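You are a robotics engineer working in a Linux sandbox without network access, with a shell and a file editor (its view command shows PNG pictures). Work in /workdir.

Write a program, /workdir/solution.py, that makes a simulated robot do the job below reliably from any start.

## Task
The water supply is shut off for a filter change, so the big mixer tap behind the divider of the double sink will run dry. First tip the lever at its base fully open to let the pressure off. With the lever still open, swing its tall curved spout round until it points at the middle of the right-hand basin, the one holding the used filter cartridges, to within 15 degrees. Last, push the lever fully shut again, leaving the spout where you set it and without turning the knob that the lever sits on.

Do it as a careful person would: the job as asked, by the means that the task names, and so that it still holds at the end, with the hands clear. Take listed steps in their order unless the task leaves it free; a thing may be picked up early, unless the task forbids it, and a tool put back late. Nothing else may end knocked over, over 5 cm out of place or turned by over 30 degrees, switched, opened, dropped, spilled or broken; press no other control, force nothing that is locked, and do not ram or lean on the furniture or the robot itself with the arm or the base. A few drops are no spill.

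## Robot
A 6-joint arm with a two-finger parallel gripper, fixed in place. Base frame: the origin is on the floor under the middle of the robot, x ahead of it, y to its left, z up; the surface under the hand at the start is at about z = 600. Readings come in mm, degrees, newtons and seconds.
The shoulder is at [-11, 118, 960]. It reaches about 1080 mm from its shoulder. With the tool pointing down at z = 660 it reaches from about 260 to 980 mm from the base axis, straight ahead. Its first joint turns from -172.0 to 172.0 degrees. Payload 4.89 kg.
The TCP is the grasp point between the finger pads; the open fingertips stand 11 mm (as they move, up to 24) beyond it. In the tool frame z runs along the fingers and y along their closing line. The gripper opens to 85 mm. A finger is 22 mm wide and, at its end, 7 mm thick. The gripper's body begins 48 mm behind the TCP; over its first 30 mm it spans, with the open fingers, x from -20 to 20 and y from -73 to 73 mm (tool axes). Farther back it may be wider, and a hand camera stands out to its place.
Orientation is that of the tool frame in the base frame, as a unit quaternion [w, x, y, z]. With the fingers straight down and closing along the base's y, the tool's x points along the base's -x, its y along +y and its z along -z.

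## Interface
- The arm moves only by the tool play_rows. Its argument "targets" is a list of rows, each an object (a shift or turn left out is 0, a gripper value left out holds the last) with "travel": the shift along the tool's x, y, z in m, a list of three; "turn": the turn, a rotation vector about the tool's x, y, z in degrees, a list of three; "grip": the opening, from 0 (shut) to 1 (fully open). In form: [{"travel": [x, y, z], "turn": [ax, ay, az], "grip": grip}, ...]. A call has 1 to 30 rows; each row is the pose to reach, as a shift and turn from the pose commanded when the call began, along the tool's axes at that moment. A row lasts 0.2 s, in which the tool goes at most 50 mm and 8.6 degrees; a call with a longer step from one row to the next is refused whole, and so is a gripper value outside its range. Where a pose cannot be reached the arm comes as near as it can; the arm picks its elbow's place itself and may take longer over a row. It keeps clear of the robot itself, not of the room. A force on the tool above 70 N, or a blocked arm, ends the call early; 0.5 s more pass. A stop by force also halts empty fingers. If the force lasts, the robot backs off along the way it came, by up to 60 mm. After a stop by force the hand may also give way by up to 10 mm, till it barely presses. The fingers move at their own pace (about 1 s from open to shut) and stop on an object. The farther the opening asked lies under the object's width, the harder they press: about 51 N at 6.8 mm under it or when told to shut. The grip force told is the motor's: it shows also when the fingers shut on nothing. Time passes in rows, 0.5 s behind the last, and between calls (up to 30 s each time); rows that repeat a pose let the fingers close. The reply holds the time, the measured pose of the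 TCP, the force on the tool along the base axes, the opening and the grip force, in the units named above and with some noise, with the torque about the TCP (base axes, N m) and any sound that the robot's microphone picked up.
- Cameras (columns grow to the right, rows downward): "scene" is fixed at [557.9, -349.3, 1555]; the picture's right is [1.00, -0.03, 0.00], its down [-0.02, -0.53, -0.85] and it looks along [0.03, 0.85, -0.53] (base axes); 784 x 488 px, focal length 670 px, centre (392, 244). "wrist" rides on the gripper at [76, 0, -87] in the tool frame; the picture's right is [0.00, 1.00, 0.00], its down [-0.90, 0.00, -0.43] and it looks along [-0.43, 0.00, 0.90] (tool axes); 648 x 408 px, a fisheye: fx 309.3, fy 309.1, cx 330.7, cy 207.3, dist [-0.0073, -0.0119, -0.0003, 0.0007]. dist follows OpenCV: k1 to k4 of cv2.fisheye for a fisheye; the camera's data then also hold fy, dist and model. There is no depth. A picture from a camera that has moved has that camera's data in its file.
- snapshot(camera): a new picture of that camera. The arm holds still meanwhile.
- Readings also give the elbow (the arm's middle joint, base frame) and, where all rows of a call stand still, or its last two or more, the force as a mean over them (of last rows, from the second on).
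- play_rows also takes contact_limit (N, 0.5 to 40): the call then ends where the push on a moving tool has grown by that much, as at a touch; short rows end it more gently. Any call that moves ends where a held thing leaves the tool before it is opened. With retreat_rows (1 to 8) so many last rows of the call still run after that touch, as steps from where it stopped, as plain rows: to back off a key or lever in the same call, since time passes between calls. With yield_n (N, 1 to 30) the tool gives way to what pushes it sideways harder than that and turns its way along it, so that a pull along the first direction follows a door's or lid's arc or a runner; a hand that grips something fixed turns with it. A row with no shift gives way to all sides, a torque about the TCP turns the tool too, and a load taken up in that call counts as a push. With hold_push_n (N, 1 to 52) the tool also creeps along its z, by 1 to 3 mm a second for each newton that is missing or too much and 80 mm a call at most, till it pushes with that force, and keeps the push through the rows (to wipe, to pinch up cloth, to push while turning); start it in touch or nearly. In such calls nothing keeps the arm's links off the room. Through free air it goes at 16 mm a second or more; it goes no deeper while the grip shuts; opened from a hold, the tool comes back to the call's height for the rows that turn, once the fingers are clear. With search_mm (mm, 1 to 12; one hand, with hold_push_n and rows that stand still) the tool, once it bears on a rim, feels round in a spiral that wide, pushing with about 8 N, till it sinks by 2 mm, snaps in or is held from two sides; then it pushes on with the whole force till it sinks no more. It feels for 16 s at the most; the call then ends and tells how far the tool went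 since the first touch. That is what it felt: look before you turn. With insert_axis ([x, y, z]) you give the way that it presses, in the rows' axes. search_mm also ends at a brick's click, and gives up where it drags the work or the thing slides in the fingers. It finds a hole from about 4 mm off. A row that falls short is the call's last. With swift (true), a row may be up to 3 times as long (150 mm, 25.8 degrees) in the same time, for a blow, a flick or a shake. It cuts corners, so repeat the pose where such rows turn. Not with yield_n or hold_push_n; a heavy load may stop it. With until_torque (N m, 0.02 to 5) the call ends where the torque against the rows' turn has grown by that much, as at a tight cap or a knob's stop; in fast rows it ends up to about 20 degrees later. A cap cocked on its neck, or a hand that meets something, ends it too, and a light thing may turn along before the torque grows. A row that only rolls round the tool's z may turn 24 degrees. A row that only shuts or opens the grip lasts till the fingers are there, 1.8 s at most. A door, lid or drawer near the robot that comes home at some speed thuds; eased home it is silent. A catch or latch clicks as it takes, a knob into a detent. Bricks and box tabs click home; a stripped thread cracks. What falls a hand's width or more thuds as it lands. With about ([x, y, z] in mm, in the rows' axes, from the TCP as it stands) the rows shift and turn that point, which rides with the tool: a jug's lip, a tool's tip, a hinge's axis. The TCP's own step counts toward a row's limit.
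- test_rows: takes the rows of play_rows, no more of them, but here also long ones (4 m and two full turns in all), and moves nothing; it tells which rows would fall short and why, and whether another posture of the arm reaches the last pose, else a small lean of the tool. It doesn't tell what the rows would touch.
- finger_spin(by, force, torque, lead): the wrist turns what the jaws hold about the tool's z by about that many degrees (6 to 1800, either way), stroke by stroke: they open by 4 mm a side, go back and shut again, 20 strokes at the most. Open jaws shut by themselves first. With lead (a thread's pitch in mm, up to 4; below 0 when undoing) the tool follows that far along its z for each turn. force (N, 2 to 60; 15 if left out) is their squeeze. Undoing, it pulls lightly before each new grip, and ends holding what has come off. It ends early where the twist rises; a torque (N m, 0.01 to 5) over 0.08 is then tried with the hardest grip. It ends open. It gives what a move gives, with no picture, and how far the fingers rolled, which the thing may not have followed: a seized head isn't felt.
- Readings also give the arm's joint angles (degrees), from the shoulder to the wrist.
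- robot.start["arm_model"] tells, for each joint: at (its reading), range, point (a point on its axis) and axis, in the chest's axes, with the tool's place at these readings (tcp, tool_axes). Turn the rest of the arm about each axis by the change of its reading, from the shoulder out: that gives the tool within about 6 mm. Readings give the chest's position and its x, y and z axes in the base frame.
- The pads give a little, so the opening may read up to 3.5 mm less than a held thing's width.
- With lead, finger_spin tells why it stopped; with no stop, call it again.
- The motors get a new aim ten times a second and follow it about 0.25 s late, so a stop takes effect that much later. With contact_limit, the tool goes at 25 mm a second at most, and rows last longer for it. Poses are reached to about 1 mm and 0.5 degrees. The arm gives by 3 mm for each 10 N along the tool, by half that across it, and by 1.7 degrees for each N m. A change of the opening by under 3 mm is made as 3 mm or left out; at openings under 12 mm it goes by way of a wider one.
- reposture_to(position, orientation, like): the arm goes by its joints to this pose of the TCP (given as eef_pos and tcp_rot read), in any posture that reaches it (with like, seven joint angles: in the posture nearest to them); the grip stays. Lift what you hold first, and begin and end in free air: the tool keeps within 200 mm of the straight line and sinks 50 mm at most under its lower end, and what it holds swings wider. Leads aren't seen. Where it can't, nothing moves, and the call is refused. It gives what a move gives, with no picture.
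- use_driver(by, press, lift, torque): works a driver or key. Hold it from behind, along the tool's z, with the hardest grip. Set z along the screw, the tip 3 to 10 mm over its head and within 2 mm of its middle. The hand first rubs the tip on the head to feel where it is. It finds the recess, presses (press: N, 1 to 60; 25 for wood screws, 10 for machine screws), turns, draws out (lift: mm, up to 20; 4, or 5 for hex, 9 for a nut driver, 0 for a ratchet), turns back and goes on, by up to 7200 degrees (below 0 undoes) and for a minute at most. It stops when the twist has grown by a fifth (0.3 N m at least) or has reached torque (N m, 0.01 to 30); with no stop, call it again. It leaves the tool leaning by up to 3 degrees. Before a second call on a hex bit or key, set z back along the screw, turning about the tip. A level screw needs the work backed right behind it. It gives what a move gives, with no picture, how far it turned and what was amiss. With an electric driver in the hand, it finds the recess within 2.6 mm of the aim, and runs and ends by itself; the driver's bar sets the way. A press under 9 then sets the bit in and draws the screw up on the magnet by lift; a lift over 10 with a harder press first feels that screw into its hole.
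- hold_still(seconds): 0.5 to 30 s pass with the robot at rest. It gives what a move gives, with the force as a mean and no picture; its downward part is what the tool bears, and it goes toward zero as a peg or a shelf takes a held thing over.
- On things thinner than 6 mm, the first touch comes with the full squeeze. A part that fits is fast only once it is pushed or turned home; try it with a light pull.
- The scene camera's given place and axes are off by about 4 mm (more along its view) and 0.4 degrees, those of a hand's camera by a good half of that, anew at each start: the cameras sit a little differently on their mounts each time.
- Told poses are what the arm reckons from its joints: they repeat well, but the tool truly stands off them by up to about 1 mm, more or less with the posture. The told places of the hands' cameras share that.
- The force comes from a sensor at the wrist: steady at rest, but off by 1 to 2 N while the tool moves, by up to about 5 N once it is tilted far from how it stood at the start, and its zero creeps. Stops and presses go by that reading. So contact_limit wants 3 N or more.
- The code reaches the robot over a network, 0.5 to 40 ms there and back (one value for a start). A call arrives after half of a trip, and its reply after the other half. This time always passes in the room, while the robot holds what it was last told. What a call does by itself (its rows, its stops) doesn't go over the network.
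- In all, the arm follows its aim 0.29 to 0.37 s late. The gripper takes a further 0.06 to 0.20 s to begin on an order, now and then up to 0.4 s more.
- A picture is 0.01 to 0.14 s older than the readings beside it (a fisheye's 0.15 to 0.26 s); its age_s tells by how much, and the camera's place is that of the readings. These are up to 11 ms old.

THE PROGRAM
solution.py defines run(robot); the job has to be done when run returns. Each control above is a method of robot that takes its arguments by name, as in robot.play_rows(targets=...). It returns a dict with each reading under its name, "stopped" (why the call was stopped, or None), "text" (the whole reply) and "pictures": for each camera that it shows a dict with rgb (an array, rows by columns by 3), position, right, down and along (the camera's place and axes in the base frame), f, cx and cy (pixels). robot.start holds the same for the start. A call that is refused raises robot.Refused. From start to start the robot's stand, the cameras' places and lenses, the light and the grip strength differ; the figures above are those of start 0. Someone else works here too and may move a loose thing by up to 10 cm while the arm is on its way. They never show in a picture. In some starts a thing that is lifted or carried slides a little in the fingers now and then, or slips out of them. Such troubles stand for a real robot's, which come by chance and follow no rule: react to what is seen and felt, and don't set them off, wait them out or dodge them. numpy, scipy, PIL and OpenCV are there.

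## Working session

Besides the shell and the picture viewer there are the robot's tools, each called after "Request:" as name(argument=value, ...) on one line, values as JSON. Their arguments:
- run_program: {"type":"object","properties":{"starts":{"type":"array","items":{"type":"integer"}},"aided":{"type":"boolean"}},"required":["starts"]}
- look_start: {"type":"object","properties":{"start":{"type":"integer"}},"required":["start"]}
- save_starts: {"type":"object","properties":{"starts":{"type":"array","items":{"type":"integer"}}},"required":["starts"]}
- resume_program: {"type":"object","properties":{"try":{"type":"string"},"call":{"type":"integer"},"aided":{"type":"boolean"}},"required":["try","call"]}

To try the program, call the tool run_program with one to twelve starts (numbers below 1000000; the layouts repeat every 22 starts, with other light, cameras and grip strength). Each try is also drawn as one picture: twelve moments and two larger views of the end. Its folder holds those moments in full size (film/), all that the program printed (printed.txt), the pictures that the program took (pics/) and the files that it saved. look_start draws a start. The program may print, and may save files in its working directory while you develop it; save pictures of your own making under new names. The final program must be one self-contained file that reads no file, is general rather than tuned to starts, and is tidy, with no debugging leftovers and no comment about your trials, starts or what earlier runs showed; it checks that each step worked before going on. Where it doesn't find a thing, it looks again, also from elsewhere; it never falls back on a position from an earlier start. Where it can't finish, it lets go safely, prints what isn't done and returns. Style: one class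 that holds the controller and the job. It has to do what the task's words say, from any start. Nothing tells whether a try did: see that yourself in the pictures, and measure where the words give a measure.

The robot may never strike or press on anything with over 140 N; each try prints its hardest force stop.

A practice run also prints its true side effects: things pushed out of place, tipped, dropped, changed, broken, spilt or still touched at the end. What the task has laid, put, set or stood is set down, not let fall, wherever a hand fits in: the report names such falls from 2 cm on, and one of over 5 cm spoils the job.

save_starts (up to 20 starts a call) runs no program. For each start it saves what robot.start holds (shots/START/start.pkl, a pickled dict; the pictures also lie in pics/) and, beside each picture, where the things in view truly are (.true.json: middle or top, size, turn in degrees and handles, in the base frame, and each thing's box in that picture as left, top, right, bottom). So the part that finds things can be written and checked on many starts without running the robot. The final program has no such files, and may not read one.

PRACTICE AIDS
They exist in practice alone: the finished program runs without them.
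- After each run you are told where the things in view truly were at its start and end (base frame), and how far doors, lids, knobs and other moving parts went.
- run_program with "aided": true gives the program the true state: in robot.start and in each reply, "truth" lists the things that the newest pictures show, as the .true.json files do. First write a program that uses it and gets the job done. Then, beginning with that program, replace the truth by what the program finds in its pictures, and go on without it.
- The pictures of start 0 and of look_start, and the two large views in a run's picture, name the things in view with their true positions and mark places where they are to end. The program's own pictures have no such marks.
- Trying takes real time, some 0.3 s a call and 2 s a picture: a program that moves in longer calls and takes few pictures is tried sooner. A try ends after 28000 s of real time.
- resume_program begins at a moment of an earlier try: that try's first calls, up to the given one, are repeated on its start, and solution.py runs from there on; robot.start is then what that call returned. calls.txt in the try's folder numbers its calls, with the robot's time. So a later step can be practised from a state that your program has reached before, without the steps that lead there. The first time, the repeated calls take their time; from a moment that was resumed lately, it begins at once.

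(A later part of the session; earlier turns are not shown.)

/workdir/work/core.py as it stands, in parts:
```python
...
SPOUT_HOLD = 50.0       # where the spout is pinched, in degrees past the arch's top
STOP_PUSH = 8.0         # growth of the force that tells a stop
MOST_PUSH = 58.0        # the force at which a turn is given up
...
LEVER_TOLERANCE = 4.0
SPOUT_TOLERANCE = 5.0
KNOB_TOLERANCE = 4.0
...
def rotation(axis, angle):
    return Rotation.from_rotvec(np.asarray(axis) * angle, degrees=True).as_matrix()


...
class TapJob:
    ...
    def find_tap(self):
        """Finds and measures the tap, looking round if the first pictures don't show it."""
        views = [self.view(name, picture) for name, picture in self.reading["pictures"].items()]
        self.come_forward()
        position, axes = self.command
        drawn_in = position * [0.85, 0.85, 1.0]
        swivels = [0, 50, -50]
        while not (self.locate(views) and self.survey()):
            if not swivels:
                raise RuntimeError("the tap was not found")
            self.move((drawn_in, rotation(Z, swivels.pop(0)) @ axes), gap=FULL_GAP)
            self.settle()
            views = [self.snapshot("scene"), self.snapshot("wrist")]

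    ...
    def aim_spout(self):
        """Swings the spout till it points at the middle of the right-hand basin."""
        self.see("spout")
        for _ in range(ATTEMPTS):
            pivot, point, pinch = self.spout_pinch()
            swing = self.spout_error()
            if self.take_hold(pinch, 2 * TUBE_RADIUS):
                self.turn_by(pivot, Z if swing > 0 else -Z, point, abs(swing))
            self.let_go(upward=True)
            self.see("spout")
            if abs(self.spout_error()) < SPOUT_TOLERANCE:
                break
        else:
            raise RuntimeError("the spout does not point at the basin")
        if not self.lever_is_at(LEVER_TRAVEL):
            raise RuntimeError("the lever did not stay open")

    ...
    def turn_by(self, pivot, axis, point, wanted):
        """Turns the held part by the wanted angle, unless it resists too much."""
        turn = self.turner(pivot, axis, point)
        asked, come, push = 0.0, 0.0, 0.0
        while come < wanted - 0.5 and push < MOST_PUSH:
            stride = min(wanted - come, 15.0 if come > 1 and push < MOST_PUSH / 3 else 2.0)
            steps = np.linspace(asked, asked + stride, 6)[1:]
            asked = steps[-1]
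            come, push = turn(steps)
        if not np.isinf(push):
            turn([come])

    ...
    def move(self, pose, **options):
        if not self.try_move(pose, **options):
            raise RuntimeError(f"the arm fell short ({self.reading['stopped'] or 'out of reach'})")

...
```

Request:
run_program(starts=[216,25,4,18,11], aided=true)

```text
start 216: the program ran to its end; ended at 19 s after 6 calls; force stops 0; side effects: none; picture: runs/019_start216/film.png
truly, at the start (base frame, mm): mixer lever middle [303.0, -781.0, 876.0], turned to 0.0 degrees (shut 0.0, open 28.0); mixer spout middle [363.0, -718.0, 1089.0], turned to 0.0 degrees (shut 0.0, open 80.0)
truly, at the end (base frame, mm): mixer lever middle [303.0, -781.0, 876.0], turned to 0.0 degrees (shut 0.0, open 28.0); mixer spout middle [363.0, -718.0, 1089.0], turned to 0.0 degrees (shut 0.0, open 80.0)
truly, parts that move: mixer lever turns from 0 (shut) to 28 (open) degrees: 0 at the start, 0 to 0 on the way, 0 at the end; mixer spout turns from 0 (shut) to 80 (open) degrees: 0 at the start, 0 to 0 on the way, 0 at the end
Stopped: the arm fell short (out of reach). Not done: open the lever, swing the spout, shut the lever, check the result.
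Doubter
[   9.4] locate True [ 363.6  -801.59  788.8   135.06] [-42.48]

start 25: the program ran to its end; ended at 236 s after 172 calls; force stops 0; side effects: none; picture: runs/019_start25/film.png
truly, at the start (base frame, mm): mixer lever middle [781.0, 303.0, 876.0], turned to 0.0 degrees (shut 0.0, open 28.0); mixer spout middle [718.0, 363.0, 1089.0], turned to 0.0 degrees (shut 0.0, open 80.0)
truly, at the end (base frame, mm): mixer lever middle [780.0, 303.0, 876.0], turned to -0.0 degrees (shut 0.0, open 28.0); mixer spout middle [789.0, 284.0, 1089.0], turned to 78.8 degrees (shut 0.0, open 80.0); mixer heat knob middle [756.0, 326.0, 846.0], turned to 0.9 degrees (shut 0.0, open 96.0)
truly, parts that move: mixer lever turns from 0 (shut) to 28 (open) degrees: 0 at the start, 0 to 28 on the way, -0 at the end; mixer spout turns from 0 (shut) to 80 (open) degrees: 0 at the start, 0 to 78.8 on the way, 78.8 at the end; mixer heat knob turns from 0 (shut) to 96 (open) degrees: -0 at the start, -0 to 0.9 on the way, 0.9 at the end; drinking tap lever turns from 0 (shut) to 90 (open) degrees: 0 at the start, 0 to 0 on the way, 0 at the end
Done: the lever was opened and shut again, the spout is 0.5 degrees off the basin's middle, and the knob has turned by 1.3.
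Doubter
[   0.0] locate True [799.04 363.67 789.85 225.02] [-42.54]
[   8.5] spout [-41.48] 0.66 2
[   8.5] spout [-23.5] 0.35 2
[   8.5] spout [-68.83] 0.41 2
[   8.5] locate True [798.83 362.68 789.73 225.01] [-42.37]
[  17.4] spout [-41.71] 0.66 2
[  17.4] spout [-23.43] 0.35 2
[  17.4] spout [-67.11] 0.31 2
[  17.4] locate True [801.5  360.78 791.75 225.03] [-42.36]
[  27.7] spout [-41.71] 0.66 2
[  27.7] spout [99.6] 0.38 2
[  27.7] spout [-86.03] 0.34 2
[  27.7] locate True [799.03 365.14 789.09 224.9 ] [-42.39]
[  40.9] spout [-43.01] 0.64 2
[  48.6] knob [42.62] 0.81 2
[  52.3] knob [42.53] 0.69 3
[  55.5] knob [41.99] 0.79 4
[  55.5] survey True {'place': array([802.85, 367.78, 791.21, 225.34]), 'spout': array([-42.51]), 'lever': arr
[  67.6] hold True 9.5 52.2 [-1.9 -3.1 -0.4] None
[  96.2] lever [29.71] 0.77 2
[  99.2] lever [28.95] 0.79 3
[ 102.2] lever [28.66] 0.76 4
[ 110.2] spout [-42.41] 0.65 2
[ 113.1] spout [-42.42] 0.65 3
[ 124.3] hold True 24.5 52.6 [0.2 0.  0. ] None
[ 149.2] spout [36.49] 0.69 2
[ 152.0] spout [36.51] 0.69 3
[ 159.2] lever [29.74] 0.79 2
[ 162.2] lever [29.64] 0.8 3
[ 165.2] lever [29.25] 0.79 4
[ 178.1] hold True 9.5 52.1 [-2.6 -0.2 -3.7] None
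[ 208.1] lever [-3.64] 0.8 2
[ 211.2] lever [-3.73] 0.73 3
[ 214.1] lever [-3.18] 0.74 4
[ 219.6] knob [43.57] 0.73 2
[ 222.8] knob [43.38] 0.75 3
[ 225.9] knob [43.31] 0.79 4
[ 233.1] spout [36.48] 0.7 2
[ 235.9] spout [36.45] 0.67 3

start 4: the program ran to its end; ended at 10 s after 4 calls; force stops 0; side effects: none; picture: runs/019_start4/film.png
truly, at the start (base frame, mm): mixer lever middle [710.0, 303.0, 876.0], turned to 0.0 degrees (shut 0.0, open 28.0); mixer spout middle [647.0, 363.0, 1089.0], turned to 0.0 degrees (shut 0.0, open 80.0); new scouring sponge middle [71.0, 481.0, 807.0]
truly, at the end (base frame, mm): mixer lever middle [710.0, 303.0, 876.0], turned to 0.0 degrees (shut 0.0, open 28.0); mixer spout middle [647.0, 363.0, 1089.0], turned to 0.0 degrees (shut 0.0, open 80.0); new scouring sponge middle [71.0, 481.0, 807.0]
truly, parts that move: mixer lever turns from 0 (shut) to 28 (open) degrees: 0 at the start, 0 to 0 on the way, 0 at the end; mixer spout turns from 0 (shut) to 80 (open) degrees: 0 at the start, 0 to 0 on the way, 0 at the end
Stopped: the arm fell short (out of reach). Not done: open the lever, swing the spout, shut the lever, check the result.
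Doubter
[   0.0] locate True [731.7  366.36 793.57 225.15] [-42.21]

start 18: the program ran to its end; ended at 236 s after 176 calls; force stops 0; side effects: none; picture: runs/019_start18/film.png
truly, at the start (base frame, mm): mixer lever middle [303.0, -781.0, 876.0], turned to 0.0 degrees (shut 0.0, open 28.0); mixer spout middle [363.0, -718.0, 1089.0], turned to 0.0 degrees (shut 0.0, open 80.0)
truly, at the end (base frame, mm): mixer lever middle [303.0, -781.0, 876.0], turned to -0.0 degrees (shut 0.0, open 28.0); mixer spout middle [283.0, -789.0, 1089.0], turned to 78.9 degrees (shut 0.0, open 80.0); mixer heat knob middle [325.0, -756.0, 846.0], turned to 0.6 degrees (shut 0.0, open 96.0)
truly, parts that move: mixer lever turns from 0 (shut) to 28 (open) degrees: 0 at the start, 0 to 28 on the way, -0 at the end; mixer spout turns from 0 (shut) to 80 (open) degrees: 0 at the start, 0 to 79 on the way, 78.9 at the end; mixer heat knob turns from 0 (shut) to 96 (open) degrees: -0 at the start, -0 to 0.6 on the way, 0.6 at the end; drinking tap lever turns from 0 (shut) to 90 (open) degrees: 0 at the start, 0 to 0 on the way, 0 at the end
Done: the lever was opened and shut again, the spout is 0.7 degrees off the basin's middle, and the knob has turned by 0.5.
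Doubter
[   0.0] locate True [ 363.08 -801.66  789.29  134.86] [-42.39]
[   8.1] spout [-39.81] 0.66 2
[   8.1] spout [-72.99] 0.2 2
[   8.1] spout [69.43] 0.3 2
[   8.1] locate True [ 382.9  -784.56  788.64  135.01] [-41.18]
[  17.3] spout [-41.71] 0.68 2
[  17.3] spout [99.83] 0.22 2
[  17.3] spout [87.68] 0.31 2
[  17.3] locate True [ 363.11 -801.45  788.16  134.8 ] [-42.38]
[  27.8] spout [-41.55] 0.68 2
[  27.8] spout [49.33] 0.35 2
[  27.8] spout [78.92] 0.26 2
[  27.8] locate True [ 363.59 -799.86  790.22  135.04] [-42.33]
[  42.6] spout [-42.76] 0.6 2
[  50.2] knob [43.05] 0.75 2
[  53.8] knob [43.07] 0.7 3
[  57.0] knob [42.91] 0.71 4
[  57.0] survey True {'place': array([ 365.84, -803.09,  791.86,  135.15]), 'spout': array([-42.49]), 'lever':
[  68.8] hold True 9.5 57.9 [-2.3  1.4 -0.3] None
[  98.6] lever [31.11] 0.76 2
[ 101.7] lever [31.17] 0.76 3
[ 104.6] lever [31.31] 0.67 4
[ 112.6] spout [-42.39] 0.66 2
[ 115.4] spout [-42.38] 0.64 3
[ 126.5] hold True 24.5 57.8 [ 0.5 -0.4 -0.5] None
[ 150.4] spout [36.69] 0.67 2
[ 153.2] spout [36.64] 0.67 3
[ 160.3] lever [31.09] 0.74 2
[ 163.4] lever [31.41] 0.73 3
[ 166.3] lever [29.57] 0.61 4
[ 178.3] hold True 9.5 57.7 [-2.2  0.6  0. ] None
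[ 208.2] lever [-1.29] 0.73 2
[ 211.2] lever [-1.41] 0.74 3
[ 214.1] lever [-0.77] 0.73 4
[ 219.6] knob [43.68] 0.75 2
[ 222.8] knob [43.71] 0.73 3
[ 226.1] knob [43.38] 0.69 4
[ 233.3] spout [36.49] 0.67 2
[ 236.1] spout [36.56] 0.67 3

start 11: the program ran to its end; ended at 91 s after 66 calls; force stops 0; side effects: none; picture: runs/019_start11/film.png
truly, at the start (base frame, mm): mixer lever middle [303.0, -781.0, 876.0], turned to 0.0 degrees (shut 0.0, open 28.0); mixer spout middle [363.0, -718.0, 1089.0], turned to 0.0 degrees (shut 0.0, open 80.0)
truly, at the end (base frame, mm): mixer lever middle [291.0, -763.0, 872.0], turned to 28.0 degrees (shut 0.0, open 28.0); mixer spout middle [334.0, -724.0, 1089.0], turned to 19.8 degrees (shut 0.0, open 80.0); mixer heat knob middle [326.0, -756.0, 846.0], turned to -0.0 degrees (shut 0.0, open 96.0); dish cloth middle [254.0, -662.0, 745.0], its own corners [[239.0, -595.0, 755.0], [317.0, -678.0, 754.0], [286.0, -710.0, 657.0], [201.0, -637.0, 657.0]], 25% lying open
truly, parts that move: mixer lever turns from 0 (shut) to 28 (open) degrees: 0 at the start, 0 to 28 on the way, 28 at the end; mixer spout turns from 0 (shut) to 80 (open) degrees: 0 at the start, -0.5 to 19.8 on the way, 19.8 at the end; mixer heat knob turns from 0 (shut) to 96 (open) degrees: -0 at the start, -0 to 0.7 on the way, -0 at the end; drinking tap lever turns from 0 (shut) to 90 (open) degrees: 0 at the start, 0 to 0 on the way, 0 at the end
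Stopped: injected. Not done: swing the spout, shut the lever, check the result.
Quitter
[   1.9] locate True [ 362.39 -801.49  792.23  135.11] [-41.65]
[  14.2] spout [-42.47] 0.62 2
[  21.7] knob [42.95] 0.72 2
[  21.7] survey True {'place': array([ 367.97, -803.33,  792.  ,  135.1 ]), 'spout': array([-42.52]), 'lever':
[  33.4] hold True 9.6 58.7 [-5.7  3.8  0.2] None
[  64.0] lever [30.7] 0.73 2
[  70.9] spout [-42.47] 0.68 2
[  81.3] hold True 24.4 59.2 [-0.3  0.2 -0.4] None
```

```bash
cd /workdir && cat runs/019_start216/log.txt; echo; echo ------; cat runs/019_start4/log.txt; echo; grep " turn " runs/019_start11/log.txt | cut -c1-130
```

```text
[   9.4] tap support 0.68
[   9.4] locate True [ 363.6  -801.59  788.8   135.06] [-42.48]
[  18.6] SHORT [ 187.   -323.68 1220.2 ] [ 202.2 -350.9 1220. ] clock: 18.6
eef_pos: [202.2, -350.9, 1220.0]
tcp_rot: [-0.002, 0.0, 1.0, 0.0]
wrist_force: [-0.1, -0.4, 0.1]
torque: [0.06, -0.02, 0.01]
finger_gap: 85.3
grasp_force: 0.1
joint angles: [-88.5, -17.2, 0.0, 93.1, 75.9, 90.2, -88.6]
elbow: [64.0, 126.0, 1366.0]
out of reach, approached as far as the arm can: row 1 (row 1: the arm would meet the robot's body; short by 31.0 mm and 0.0 degrees)
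joints allow a turn about the tool's z of: [260.0, -80.0]
chest position: [0.0, -0.0, 960.0]
chest axes: [[1.0, 0.0, 0.0], [0.0, 1.0, 0.0], [0.0, 0.0, 1.0]]
------
[   0.0] tap support 0.65
[   0.0] locate True [731.7  366.36 793.57 225.15] [-42.21]
[  10.4] SHORT [ 162.86  369.07 1230.5 ] [ 163.6  372.  1230.5] clock: 10.4
eef_pos: [163.6, 372.0, 1230.5]
tcp_rot: [0.001, 0.0, 1.0, 0.0]
wrist_force: [-0.4, 0.1, -0.3]
torque: [-0.02, -0.05, 0.01]
finger_gap: 85.2
grasp_force: 0.2
joint angles: [54.1, -15.9, 0.0, 90.6, 74.7, 90.0, 54.1]
elbow: [-14.0, -89.9, 1368.9]
joints allow a turn about the tool's z of: [120.0, -230.0]
chest position: [0.0, -0.1, 959.8]
chest axes: [[1.0, 0.0, 0.0], [0.0, 1.0, 0.0], [0.0, 0.0, 1.0]]
[  34.4]   turn 3.0 come 2.1 push -2.9 [-2.8  1.3  0.1] [-0.14  0.14  0.19] 9.6
[  35.4]   turn 6.0 come 4.7 push -1.4 [-1.9  0.2  0.5] [0.06 0.18 0.13] 9.6
[  36.5]   turn 9.0 come 7.8 push -4.4 [-4.2  2.3 -0.1] [0.08 0.16 0.18] 9.6
[  37.5]   turn 12.0 come 10.8 push -3.6 [-5.3  0.5 -0.1] [0.   0.08 0.14] 9.6
[  38.5]   turn 15.0 come 13.7 push -3.3 [-5.   0.5 -0.3] [-0.03  0.24  0.13] 9.6
[  39.7]   turn 18.0 come 16.9 push -3.3 [-3.6  1.8  0.2] [0.04 0.34 0.14] 9.6
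[  40.7]   turn 21.0 come 19.4 push -4.2 [-4.3  2.4 -0.1] [-0.16  0.28  0.17] 9.6
[  41.7]   turn 24.0 come 22.8 push -4.9 [-4.9  3.3  0.5] [0.   0.38 0.1 ] 9.6
[  42.8]   turn 27.0 come 25.9 push -3.1 [-5.3  1.1  0. ] [-0.05  0.28  0.15] 9.6
[  43.6]   turn 28.0 come 26.7 push -3.9 [-6.1  1.8  0.2] [0.01 0.33 0.15] 9.6
[  44.4]   turn 29.0 come 27.5 push -4.2 [-5.9  2.3  0.3] [0.03 0.34 0.19] 9.6
[  45.3]   turn 30.0 come 28.7 push -4.4 [-5.9  2.7  0.5] [-0.04  0.24  0.11] 9.6
[  46.1]   turn 31.0 come 28.9 push -1.6 [-5.2 -0.2  0.5] [0.19 0.48 0.38] 9.6
[  46.9]   turn 32.0 come 29.0 push 1.2 [-4.2 -3.1  0.2] [0.19 0.74 0.46] 10.0
[  47.8]   turn 33.0 come 29.2 push 2.1 [-3.9 -3.7  1. ] [0.35 1.04 0.66] 10.0
[  48.6]   turn 34.0 come 29.4 push 6.0 [-1.2 -7.2  0.4] [0.34 1.16 0.56] 10.0
[  49.4]   turn 35.0 come 29.5 push 10.0 [ -1.1 -11.    2.6] [0.43 1.25 0.7 ] 10.8
[  50.9]   turn 32.0 come 29.3 push -2.3 [-4.3  1.1  0.6] [-0.2   0.75 -0.02] 10.0
[  83.0]   turn 2.0 come 2.0 push 1.6 [1.6 0.3 0.1] [ 0.15 -0.07  0.13] 24.4
[  84.6]   turn 17.0 come 16.6 push 0.8 [-0.1  2.8 -1.4] [ 0.18 -0.08  0.33] 24.4
[  86.2]   turn 20.4 come 20.0 push 1.6 [ 1.2  1.3 -1. ] [-0.2  -0.09  0.13] 24.4
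[  87.1]   turn 20.0 come 20.1 push 1.8 [ 1.3  1.5 -1.2] [-0.41 -0.15  0.02] 24.4
```

```bash
cd /workdir && python3 - <<'EOF'
p='work/core.py'; s=open(p).read()
def rep(a,b):
    global s
    assert s.count(a)==1,(s.count(a),a)
    s=s.replace(a,b)
rep('''        drawn_in = position * [0.85, 0.85, 1.0]
''','''        nearer_front = rotation(Z, -np.degrees(np.arctan2(position[1], position[0])) / 3) @ position
''')
rep('''self.move((drawn_in, rotation''','''self.move((nearer_front, rotation''')
open(p,'w').write(s)
EOF
awk 'length>100' work/core.py; sed -n '/def find_tap/,/def survey/p' work/core.py
cat work/core.py work/debug_tail.py work/fault_tail.py > solution.py; echo 'PICK = lambda start: Doubter' >> solution.py
```

```text
    def find_tap(self):
        """Finds and measures the tap, looking round if the first pictures don't show it."""
        views = [self.view(name, picture) for name, picture in self.reading["pictures"].items()]
        self.come_forward()
        position, axes = self.command
        nearer_front = rotation(Z, -np.degrees(np.arctan2(position[1], position[0])) / 3) @ position
        swivels = [0, 50, -50]
        while not (self.locate(views) and self.survey()):
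            if not swivels:
                raise RuntimeError("the tap was not found")
            self.move((nearer_front, rotation(Z, swivels.pop(0)) @ axes), gap=FULL_GAP)
            self.settle()
            views = [self.snapshot("scene"), self.snapshot("wrist")]

    def survey(self):
```

Request:
run_program(starts=[216,4,2,26], aided=true)

```text
start 216: the program ran to its end; ended at 241 s after 173 calls; force stops 0; side effects: none; picture: runs/020_start216/film.png
truly, at the start (base frame, mm): mixer lever middle [303.0, -781.0, 876.0], turned to 0.0 degrees (shut 0.0, open 28.0); mixer spout middle [363.0, -718.0, 1089.0], turned to 0.0 degrees (shut 0.0, open 80.0)
truly, at the end (base frame, mm): mixer lever middle [303.0, -781.0, 876.0], turned to -0.0 degrees (shut 0.0, open 28.0); mixer spout middle [283.0, -789.0, 1089.0], turned to 78.5 degrees (shut 0.0, open 80.0); mixer heat knob middle [326.0, -756.0, 846.0], turned to 0.0 degrees (shut 0.0, open 96.0)
truly, parts that move: mixer lever turns from 0 (shut) to 28 (open) degrees: 0 at the start, 0 to 28 on the way, -0 at the end; mixer spout turns from 0 (shut) to 80 (open) degrees: 0 at the start, -1 to 78.5 on the way, 78.5 at the end; mixer heat knob turns from 0 (shut) to 96 (open) degrees: -0 at the start, -0 to 0.6 on the way, 0 at the end; drinking tap lever turns from 0 (shut) to 90 (open) degrees: 0 at the start, 0 to 0 on the way, 0 at the end
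Done: the lever was opened and shut again, the spout is 0.0 degrees off the basin's middle, and the knob has turned by 0.2.
Doubter
[   9.4] locate True [ 363.6  -801.59  788.8   135.06] [-42.48]
[  16.5] spout [-38.79] 0.7 2
[  16.5] spout [-73.65] 0.28 2
[  16.5] spout [42.95] 0.37 2
[  16.5] locate True [ 362.95 -799.99  791.18  135.04] [-38.69]
[  24.3] spout [-39.93] 0.7 2
[  24.3] spout [77.36] 0.34 2
[  24.3] spout [-5.37] 0.28 2
[  24.3] locate True [ 362.53 -802.68  788.86  134.96] [-42.03]
[  33.8] spout [-40.04] 0.67 2
[  33.8] spout [-28.1] 0.28 2
[  33.8] spout [-73.14] 0.28 2
[  33.8] locate True [ 365.81 -800.3   788.    135.02] [-42.04]
[  46.5] spout [-42.43] 0.64 2
[  54.3] knob [42.54] 0.76 2
[  58.0] knob [42.49] 0.76 3
[  61.3] knob [42.48] 0.76 4
[  61.3] survey True {'place': array([ 369.64, -802.14,  791.13,  135.14]), 'spout': array([-42.42]), 'lever':
[  73.3] hold True 10.0 42.4 [-5.1  2.4 -0.2] None
[ 103.4] lever [30.16] 0.77 2
[ 106.6] lever [31.06] 0.78 3
[ 109.5] lever [30.63] 0.76 4
[ 116.6] spout [-42.39] 0.65 2
[ 119.5] spout [-42.41] 0.66 3
[ 130.9] hold True 24.8 42.9 [-1.1  0.3  0.4] None
[ 155.6] spout [35.96] 0.69 2
[ 158.4] spout [35.96] 0.69 3
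[ 165.8] lever [29.86] 0.63 2
[ 168.9] lever [30.05] 0.7 3
[ 171.9] lever [30.63] 0.75 4
[ 184.1] hold True 10.0 43.3 [-2.4  1.1  0. ] None
[ 212.3] lever [-0.66] 0.74 2
[ 215.5] lever [-0.59] 0.71 3
[ 218.4] lever [-0.43] 0.74 4
[ 224.1] knob [42.87] 0.77 2
[ 227.5] knob [42.26] 0.81 3
[ 230.7] knob [42.3] 0.78 4
[ 238.3] spout [35.97] 0.69 2
[ 241.2] spout [35.99] 0.69 3

start 4: the program ran to its end; ended at 230 s after 175 calls; force stops 0; side effects: none; picture: runs/020_start4/film.png
truly, at the start (base frame, mm): mixer lever middle [710.0, 303.0, 876.0], turned to 0.0 degrees (shut 0.0, open 28.0); mixer spout middle [647.0, 363.0, 1089.0], turned to 0.0 degrees (shut 0.0, open 80.0); new scouring sponge middle [71.0, 481.0, 807.0]
truly, at the end (base frame, mm): mixer lever middle [710.0, 303.0, 876.0], turned to -0.0 degrees (shut 0.0, open 28.0); mixer spout middle [719.0, 283.0, 1089.0], turned to 79.1 degrees (shut 0.0, open 80.0); mixer heat knob middle [685.0, 325.0, 846.0], turned to 0.9 degrees (shut 0.0, open 96.0)
truly, parts that move: mixer lever turns from 0 (shut) to 28 (open) degrees: 0 at the start, 0 to 28 on the way, -0 at the end; mixer spout turns from 0 (shut) to 80 (open) degrees: 0 at the start, 0 to 79.4 on the way, 79.1 at the end; mixer heat knob turns from 0 (shut) to 96 (open) degrees: -0 at the start, -0 to 0.9 on the way, 0.9 at the end; drinking tap lever turns from 0 (shut) to 90 (open) degrees: 0 at the start, 0 to 0 on the way, 0 at the end
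Done: the lever was opened and shut again, the spout is 0.6 degrees off the basin's middle, and the knob has turned by 1.0.
Doubter
[   0.0] locate True [731.7  366.36 793.57 225.15] [-42.21]
[   7.5] spout [-43.14] 0.59 2
[   7.5] spout [-82.31] 0.23 2
[   7.5] spout [-64.05] 0.36 2
[   7.5] locate True [733.42 366.72 791.97 225.09] [-42.94]
[  15.1] spout [-43.03] 0.62 2
[  15.1] spout [-97.48] 0.31 2
[  15.1] spout [-89.41] 0.36 2
[  15.1] locate True [732.63 368.84 791.74 225.09] [-42.32]
[  24.6] spout [-42.76] 0.67 2
[  24.6] spout [80.21] 0.34 2
[  24.6] spout [-99.1] 0.31 2
[  24.6] locate True [728.81 364.79 792.77 225.08] [-41.98]
[  38.1] spout [-42.16] 0.66 2
[  45.7] knob [42.85] 0.78 2
[  49.2] knob [42.82] 0.75 3
[  52.4] knob [42.69] 0.72 4
[  52.4] survey True {'place': array([733.54, 365.58, 792.51, 225.07]), 'spout': array([-42.49]), 'lever': arr
[  64.1] hold True 9.6 48.2 [-2.  -4.8  0.1] None
[  93.6] lever [28.22] 0.64 2
[  96.6] lever [30.75] 0.76 3
[  99.5] lever [28.14] 0.59 4
[ 106.3] spout [-42.48] 0.71 2
[ 109.0] spout [-42.53] 0.7 3
[ 120.1] hold True 24.4 48.0 [-0.2  0.2  0.2] None
[ 144.0] spout [36.43] 0.7 2
[ 146.8] spout [36.39] 0.7 3
[ 153.8] lever [31.26] 0.57 2
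[ 156.8] lever [31.34] 0.53 3
[ 159.7] lever [31.19] 0.51 4
[ 171.5] hold True 9.6 47.9 [-0.5 -2.3  0.1] None
[ 201.9] lever [-2.56] 0.72 2
[ 204.9] lever [-2.49] 0.74 3
[ 207.8] lever [-2.42] 0.75 4
[ 213.2] knob [43.92] 0.79 2
[ 216.4] knob [43.95] 0.73 3
[ 219.6] knob [43.68] 0.73 4
[ 226.7] spout [36.57] 0.71 2
[ 229.5] spout [36.52] 0.71 3

start 2: the program ran to its end; ended at 221 s after 172 calls; force stops 0; side effects: none; picture: runs/020_start2/film.png
truly, at the start (base frame, mm): mixer lever middle [303.0, -781.0, 876.0], turned to 0.0 degrees (shut 0.0, open 28.0); mixer spout middle [363.0, -718.0, 1089.0], turned to 0.0 degrees (shut 0.0, open 80.0)
truly, at the end (base frame, mm): mixer lever middle [303.0, -781.0, 876.0], turned to -0.0 degrees (shut 0.0, open 28.0); mixer spout middle [284.0, -789.0, 1089.0], turned to 78.3 degrees (shut 0.0, open 80.0); mixer heat knob middle [326.0, -756.0, 846.0], turned to 0.2 degrees (shut 0.0, open 96.0)
truly, parts that move: mixer lever turns from 0 (shut) to 28 (open) degrees: 0 at the start, 0 to 28 on the way, -0 at the end; mixer spout turns from 0 (shut) to 80 (open) degrees: 0 at the start, -0.7 to 78.3 on the way, 78.3 at the end; mixer heat knob turns from 0 (shut) to 96 (open) degrees: -0 at the start, -0 to 2 on the way, 0.2 at the end; drinking tap lever turns from 0 (shut) to 90 (open) degrees: 0 at the start, 0 to 0 on the way, 0 at the end
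Done: the lever was opened and shut again, the spout is 0.3 degrees off the basin's middle, and the knob has turned by 0.1.
Doubter
[   0.0] locate True [ 362.77 -801.41  792.84  135.18] [-41.81]
[   6.9] spout [-41.1] 0.46 2
[   6.9] spout [-79.66] 0.25 2
[   6.9] spout [24.47] 0.37 2
[   6.9] locate True [ 361.61 -800.89  793.69  135.14] [-41.3]
[  14.5] spout [-41.57] 0.43 2
[  14.5] spout [-85.] 0.29 2
[  14.5] spout [100.58] 0.32 2
[  14.5] locate True [ 361.5  -803.83  793.52  134.9 ] [-41.77]
[  23.8] spout [-40.01] 0.55 2
[  23.8] spout [-85.62] 0.3 2
[  23.8] spout [80.24] 0.27 2
[  23.8] locate True [ 363.35 -798.99  793.52  135.07] [-41.6]
[  36.9] spout [-42.55] 0.63 2
[  44.2] knob [42.9] 0.75 2
[  47.7] knob [42.86] 0.72 3
[  50.8] knob [42.64] 0.78 4
[  50.8] survey True {'place': array([ 368.64, -801.95,  793.22,  135.13]), 'spout': array([-42.23]), 'lever':
[  62.5] hold True 9.6 55.7 [-7.2  4.5 -0.1] None
[  92.5] lever [30.56] 0.76 2
[  95.4] lever [30.78] 0.7 3
[  98.2] lever [30.66] 0.71 4
[ 104.8] spout [-42.2] 0.65 2
[ 107.4] spout [-42.24] 0.67 3
[ 118.2] hold True 24.8 56.0 [-0.3  0.5  0.6] None
[ 142.3] spout [35.88] 0.7 2
[ 145.0] spout [35.83] 0.7 3
[ 151.8] lever [30.46] 0.73 2
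[ 154.8] lever [30.83] 0.79 3
[ 157.5] lever [30.22] 0.72 4
[ 169.2] hold True 9.9 56.0 [-3.4  2.7  0. ] None
[ 194.3] lever [-1.33] 0.78 2
[ 197.2] lever [-1.19] 0.72 3
[ 200.0] lever [0.17] 0.75 4
[ 205.2] knob [42.93] 0.82 2
[ 208.3] knob [42.91] 0.76 3
[ 211.4] knob [42.76] 0.75 4
[ 218.4] spout [35.74] 0.69 2
[ 221.1] spout [35.75] 0.7 3

start 26: the program ran to its end; ended at 218 s after 174 calls; force stops 0; side effects: none; picture: runs/020_start26/film.png
truly, at the start (base frame, mm): mixer lever middle [710.0, 303.0, 876.0], turned to 0.0 degrees (shut 0.0, open 28.0); mixer spout middle [647.0, 363.0, 1089.0], turned to 0.0 degrees (shut 0.0, open 80.0)
truly, at the end (base frame, mm): mixer lever middle [710.0, 303.0, 876.0], turned to -0.0 degrees (shut 0.0, open 28.0); mixer spout middle [719.0, 283.0, 1089.0], turned to 79.3 degrees (shut 0.0, open 80.0); mixer heat knob middle [685.0, 326.0, 846.0], turned to 0.9 degrees (shut 0.0, open 96.0)
truly, parts that move: mixer lever turns from 0 (shut) to 28 (open) degrees: 0 at the start, 0 to 28 on the way, -0 at the end; mixer spout turns from 0 (shut) to 80 (open) degrees: 0 at the start, 0 to 79.3 on the way, 79.3 at the end; mixer heat knob turns from 0 (shut) to 96 (open) degrees: -0 at the start, -0 to 0.9 on the way, 0.9 at the end; drinking tap lever turns from 0 (shut) to 90 (open) degrees: 0 at the start, 0 to 0 on the way, 0 at the end
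Done: the lever was opened and shut again, the spout is 0.9 degrees off the basin's middle, and the knob has turned by 0.9.
Doubter
[   0.0] locate True [728.43 364.98 793.64 225.15] [-42.32]
[   6.9] spout [-44.34] 0.55 2
[   6.9] spout [-44.88] 0.35 2
[   6.9] spout [-79.35] 0.35 2
[   6.9] locate True [729.74 363.13 792.62 225.03] [-43.7]
[  14.5] spout [-42.76] 0.59 2
[  14.5] spout [-14.91] 0.34 2
[  14.5] spout [-43.35] 0.49 2
[  14.5] locate True [733.39 362.78 793.87 225.02] [-43.1]
[  23.9] spout [-42.45] 0.6 2
[  23.9] spout [-31.47] 0.27 2
[  23.9] spout [-86.8] 0.33 2
[  23.9] locate True [727.15 367.1  793.29 225.02] [-42.04]
[  36.9] spout [-43.05] 0.59 2
[  45.2] knob [42.88] 0.78 2
[  48.6] knob [42.72] 0.74 3
[  51.6] knob [42.64] 0.74 4
[  51.6] survey True {'place': array([732.8 , 366.48, 790.97, 225.14]), 'spout': array([-42.37]), 'lever': arr
[  63.0] hold True 9.6 56.0 [-1.2 -2.7 -0.5] None
[  89.1] lever [30.15] 0.77 2
[  92.0] lever [30.14] 0.77 3
[  94.7] lever [29.72] 0.73 4
[ 101.2] spout [-42.43] 0.64 2
[ 103.8] spout [-42.42] 0.66 3
[ 114.5] hold True 24.4 56.2 [-0.4  0.7  1.1] None
[ 137.0] spout [36.92] 0.64 2
[ 139.6] spout [36.85] 0.65 3
[ 146.3] lever [29.9] 0.77 2
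[ 149.2] lever [30.13] 0.77 3
[ 151.9] lever [29.87] 0.74 4
[ 163.4] hold True 9.6 56.1 [-1.  -2.5  0.1] None
[ 192.0] lever [-2.88] 0.75 2
[ 194.8] lever [-2.8] 0.76 3
[ 197.5] lever [-2.18] 0.72 4
[ 202.6] knob [43.69] 0.73 2
[ 205.7] knob [43.61] 0.67 3
[ 208.7] knob [43.59] 0.7 4
[ 215.6] spout [36.9] 0.67 2
[ 218.2] spout [36.84] 0.65 3
```

```bash
cd /workdir && python3 - <<'EOF'
p='work/core.py'; s=open(p).read()
def rep(a,b):
    global s
    assert s.count(a)==1,(s.count(a),a)
    s=s.replace(a,b)
rep('''STOP_PUSH = 8.0 ''','''SWING_MARGIN = 2.0      # the spout's swing ends this short, so as not to press on an end stop
STOP_PUSH = 8.0 ''')
rep('''point, abs(swing))''','''point, abs(swing) - SWING_MARGIN)''')
rep('''        while come < wanted - 0.5 and''','''        while come < wanted - 1 and''')
rep('''SPOUT_TOLERANCE = 5.0''','''SPOUT_TOLERANCE = 6.0''')
rep('''        position, axes = self.command
        nearer_front = rotation(Z, -np.degrees(np.arctan2(position[1], position[0])) / 3) @ position
''','''        position, axes = self.command
        bearing = np.degrees(np.arctan2(position[1], position[0]))
        nearer_front = rotation(Z, -bearing / 3) @ position
''')
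open(p,'w').write(s)
EOF
awk 'length>100' work/core.py; python3 -m pyflakes work/core.py 2>&1 | head; python3 - <<'EOF'
import re,ast
s=open('/workdir/work/core.py').read(); t=ast.parse(s)
names=[n.id for a in t.body if isinstance(a,ast.Assign) for tt in a.targets for n in ast.walk(tt) if isinstance(n,ast.Name)]+[n.name for n in ast.walk(t) if isinstance(n,ast.FunctionDef)]
print([n for n in names if len(re.findall(r'\b'+n+r'\b',s))<2], len(s.splitlines()))
EOF
cp work/core.py solution.py; sed -n 1,85p solution.py; sed -n '/^class TapJob/,/def lever_pinch/p' solution.py; sed -n '/def wrist_is_flipped/,/def try_move/p' solution.py
```

```text
python3.13: No module named pyflakes
['__init__'] 703
"""Opens the mixer tap's lever, swings its spout over the right-hand basin, shuts the lever.

The tap and the sink are found by fitting their outline to the edges in the pictures.
Lever and spout are pinched and turned about their own axes, and each step is checked
by feel and by sight.

Lengths are in mm, angles in degrees, forces in N. The tap's frame has its origin where
the spout's axis meets the sink's rim, x towards the sink's front, y to the right, z up.
A pose is a pair (position, rotation matrix).
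"""
import cv2
import numpy as np
from scipy import fft
from scipy.spatial.transform import Rotation

X, Y, Z = np.eye(3)

# The shape of the tap, in its own frame.
TUBE_RADIUS = 11.7
ARCH_RADIUS = 102.5
ARCH_CENTRE_Z = 270.6
BODY_RADIUS = 21.7
KNOB_RADIUS = 20.5
KNOB_FACE = np.array([72.5, -2.8, 55.6])
LEVER_PIVOT = np.array([59.7, -2.8, 55.6])
LEVER_RADIUS = 4.0
LEVER_TRAVEL = 28.0

# The shape of the sink: back, front, left and right edge of each rectangle.
LEFT_BASIN = np.array([-12.0, 376.4, -432.8, -42.2])
RIGHT_BASIN = np.array([38.4, 373.1, -12.1, 311.5])
SINK_RIM = np.array([-34.5, 397.5, -469.4, 331.4])
COUNTER_FRONT = 505.7

# What is expected of each fitted quantity, and within how much.
PRIORS = {
    "basin": (RIGHT_BASIN, np.full(4, 10.0)),
    "wrist": (np.zeros(6), np.array([2.5, 2.5, 4.0, 0.25, 0.25, 0.25])),
    "scene": (np.zeros(6), np.array([4.0, 4.0, 6.0, 0.4, 0.4, 0.4])),
}
LARGE_PARTS = ("sink", "riser", "body", "knob", "arch")
EDGE_CONTRAST = 0.06    # step in log brightness that counts as half an edge
CHANCE_SUPPORT = 0.3    # the support that an outline gets from mere clutter
LEAST_SUPPORT = 0.45    # the support below which an outline counts as not seen
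GOOD_SUPPORT = 0.5      # the support from which no further look is needed

# Where the hand's camera looks from, and at what. Low views show the lever against the wall.
SINK_VIEW = ([420, -20, 480], [150, -20, 90])
SPOUT_VIEWS = [([370, -50, 540], [60, 0, 320]), ([400, -120, 480], [60, 0, 300]),
               ([400, -50, 440], [60, 0, 270])]
LEVER_VIEWS = [([300, -40, 100], [60, 10, 15]), ([330, -130, 100], [60, 10, 5]),
               ([300, -15, 85], [60, 10, 5]), ([300, -80, 130], [60, 10, 40])]

# For each angle of the tap: the part that shows it, the values to try, and the views.
SIGHTS = {
    "spout": ("arch", np.arange(-100.0, 101.0, 1.5), SPOUT_VIEWS),
    "lever": ("lever", np.arange(-10.0, LEVER_TRAVEL + 11), LEVER_VIEWS),
    "knob": ("lever", np.arange(0.0, 181.0), LEVER_VIEWS),
}

# The arm. Swung far to its right, it has the robot's mast in the way of straight moves.
BESIDE_MAST = -60.0     # the first joint's angle from which that is so
USUAL_POSTURE = [-70.0, -10.0, 0.0, 85.0, 75.0, 90.0, -70.0]
TOOL_DOWN = [0.0, 0.0, 1.0, 0.0]
READY_REACH = 440.0
READY_HEIGHT = 1220.0
READY_BEARINGS = (-45, -60, -52, -38, -64, -56, -48, -42, -34, -30)

# The hand.
CAMERA_AT = np.array([76.0, 0.0, -87.0])
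CAMERA_TILT = 25.4
FULL_GAP = 85.0
LEVER_HOLD = 56.0       # where the lever is pinched, from its pivot
SPOUT_HOLD = 50.0       # where the spout is pinched, in degrees past the arch's top
SWING_MARGIN = 2.0      # the spout's swing ends this short, so as not to press on an end stop
STOP_PUSH = 8.0         # growth of the force that tells a stop
MOST_PUSH = 58.0        # the force at which a turn is given up
MOST_LAG = 25.0         # the hand's lag behind its aim at which a turn is given up

ATTEMPTS = 3
LEVER_TOLERANCE = 4.0
SPOUT_TOLERANCE = 6.0
KNOB_TOLERANCE = 4.0


class TapJob:
    """The arm's controller and the job at the tap."""

    def __init__(self, robot):
        self.robot = robot
        self.reading = robot.start
        self.command = self.measured_pose()
        self.at_work = False
        self.rest_force = np.zeros(3)
        self.to_do = ["open the lever", "swing the spout", "shut the lever", "check the result"]
        self.state = None

    # ------------------------------------------------------------------ the job

    def run(self):
        try:
            self.find_tap()
            knob_at_start = self.angle("knob")
            self.set_lever(LEVER_TRAVEL)
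            self.to_do.pop(0)
            self.aim_spout()
            self.to_do.pop(0)
            self.set_lever(0.0)
            self.to_do.pop(0)
            self.check_result(knob_at_start)
        except (RuntimeError, self.robot.Refused) as trouble:
            self.let_go_safely()
            print(f"Stopped: {trouble}. Not done: {', '.join(self.to_do)}.")

    def find_tap(self):
        """Finds and measures the tap, looking round if the first pictures don't show it."""
        views = [self.view(name, picture) for name, picture in self.reading["pictures"].items()]
        self.come_forward()
        position, axes = self.command
        bearing = np.degrees(np.arctan2(position[1], position[0]))
        nearer_front = rotation(Z, -bearing / 3) @ position
        swivels = [0, 50, -50]
        while not (self.locate(views) and self.survey()):
            if not swivels:
                raise RuntimeError("the tap was not found")
            self.move((nearer_front, rotation(Z, swivels.pop(0)) @ axes), gap=FULL_GAP)
            self.settle()
            views = [self.snapshot("scene"), self.snapshot("wrist")]

    def survey(self):
        """Measures tap, basin and camera mounting from near by; tells whether the tap is there."""
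        high_views = [self.look(*SINK_VIEW), self.look(*SPOUT_VIEWS[0])]
        self.fit_from_rough(high_views, ["place", "wrist"])
        if self.tap_support(high_views) < LEAST_SUPPORT:
            return False
        low_views = [self.look(*place) for place in LEVER_VIEWS[:2]]
        unknowns = ["place", "basin", "wrist", "spout"]
        self.fit(high_views + low_views, LARGE_PARTS, unknowns, (5, 4, 3, 2, 2))
        self.see("knob", low_views)
        return True

    def set_lever(self, goal):
        """Tips the lever to its stop at the goal, without turning the knob."""
        for _ in range(ATTEMPTS):
            pivot, hinge, point, pinch = self.lever_pinch()
            at_stop = self.take_hold(pinch, 2 * LEVER_RADIUS) and self.turn_to_stop(
                pivot, hinge if goal > 0 else -hinge, point, abs(goal - self.angle("lever")))
            self.let_go()
            self.go_to_front()
            if self.lever_is_at(goal, felt=at_stop):
                return
        raise RuntimeError("the lever did not come to its stop")

    def lever_is_at(self, stop, felt=True):
        """Whether the lever was felt at that stop and is seen nearer to it than to the other.

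        Sight is the coarser of the two, as a slight turn of the knob looks much like a tip.
        """
        self.see("lever")
        seen = np.clip(self.angle("lever"), 0.0, LEVER_TRAVEL)
        is_there = felt and abs(seen - stop) < LEVER_TRAVEL / 2
        self.state["lever"][0] = stop if is_there else seen
        return is_there

    def aim_spout(self):
        """Swings the spout till it points at the middle of the right-hand basin."""
        self.see("spout")
        for _ in range(ATTEMPTS):
            pivot, point, pinch = self.spout_pinch()
            swing = self.spout_error()
            if self.take_hold(pinch, 2 * TUBE_RADIUS):
                self.turn_by(pivot, Z if swing > 0 else -Z, point, abs(swing) - SWING_MARGIN)
            self.let_go(upward=True)
            self.see("spout")
            if abs(self.spout_error()) < SPOUT_TOLERANCE:
                break
        else:
            raise RuntimeError("the spout does not point at the basin")
        if not self.lever_is_at(LEVER_TRAVEL):
            raise RuntimeError("the lever did not stay open")

    def check_result(self, knob_at_start):
        """Looks whether knob and spout have stayed put; this leaves the hand high and clear."""
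        self.see("knob")
        self.see("spout")
        knob_turn, spout_error = abs(self.angle("knob") - knob_at_start), abs(self.spout_error())
        if spout_error > 2 * SPOUT_TOLERANCE:
            raise RuntimeError("the spout did not stay where it was set")
        if knob_turn > KNOB_TOLERANCE:
            raise RuntimeError(f"the knob has turned by {knob_turn:.0f} degrees")
        print(f"Done: the lever was opened and shut again, the spout is {spout_error:.1f} degrees "
              f"off the basin's middle, and the knob has turned by {knob_turn:.1f}.")

    def spout_error(self):
        """The swing that is left till the spout points at the basin's middle."""
        back, front, left, right = self.state["basin"]
        return np.degrees(np.arctan2(left + right, back + front)) - self.angle("spout")

    # ------------------------------------------------------------------ holding and turning

    def lever_pinch(self):
    def wrist_is_flipped(self):
        return self.reading["joint angles"][5] < 0

    def come_forward(self):
        """Brings an arm that stands beside the mast forward by its joints, in its usual posture."""
        if self.reading["joint angles"][0] > BESIDE_MAST and not self.wrist_is_flipped():
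            return
        for bearing in READY_BEARINGS:
            position = READY_REACH * direction(bearing) + READY_HEIGHT * Z
            try:
                self.reading = self.robot.reposture_to(
                    position=position.tolist(), orientation=TOOL_DOWN, like=USUAL_POSTURE)
            except self.robot.Refused:
                continue
            self.command = self.measured_pose()
            break
        if self.reading["stopped"] or self.wrist_is_flipped():
            raise RuntimeError("the arm did not come into its usual posture")

    def play(self, poses, gap=None, **options):
        """Runs the hand through the poses; returns why it was stopped, or None."""
        position, axes = self.command
        rows = [{"travel": (axes.T @ (to - position) / 1000).tolist(),
                 "turn": rotation_between(axes, to_axes).tolist()} for to, to_axes in poses]
        if gap is not None:
            rows = [dict(row, grip=gap / FULL_GAP) for row in rows]
        self.reading = self.robot.play_rows(targets=rows, **options)
        self.command = self.measured_pose() if self.reading["stopped"] else poses[-1]
        return self.reading["stopped"]

    def try_move(self, pose, gap=None, step=40, **options):
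```

```bash
cd /workdir && cmp solution.py work/core.py && echo same && python3 -c "import ast;ast.parse(open('solution.py').read());print('parses')" && grep -nE "open\(|pickle|truth|debug" solution.py; ls runs | tail -5
```

```text
same
parses
019_start4
020_start2
020_start216
020_start26
020_start4
```

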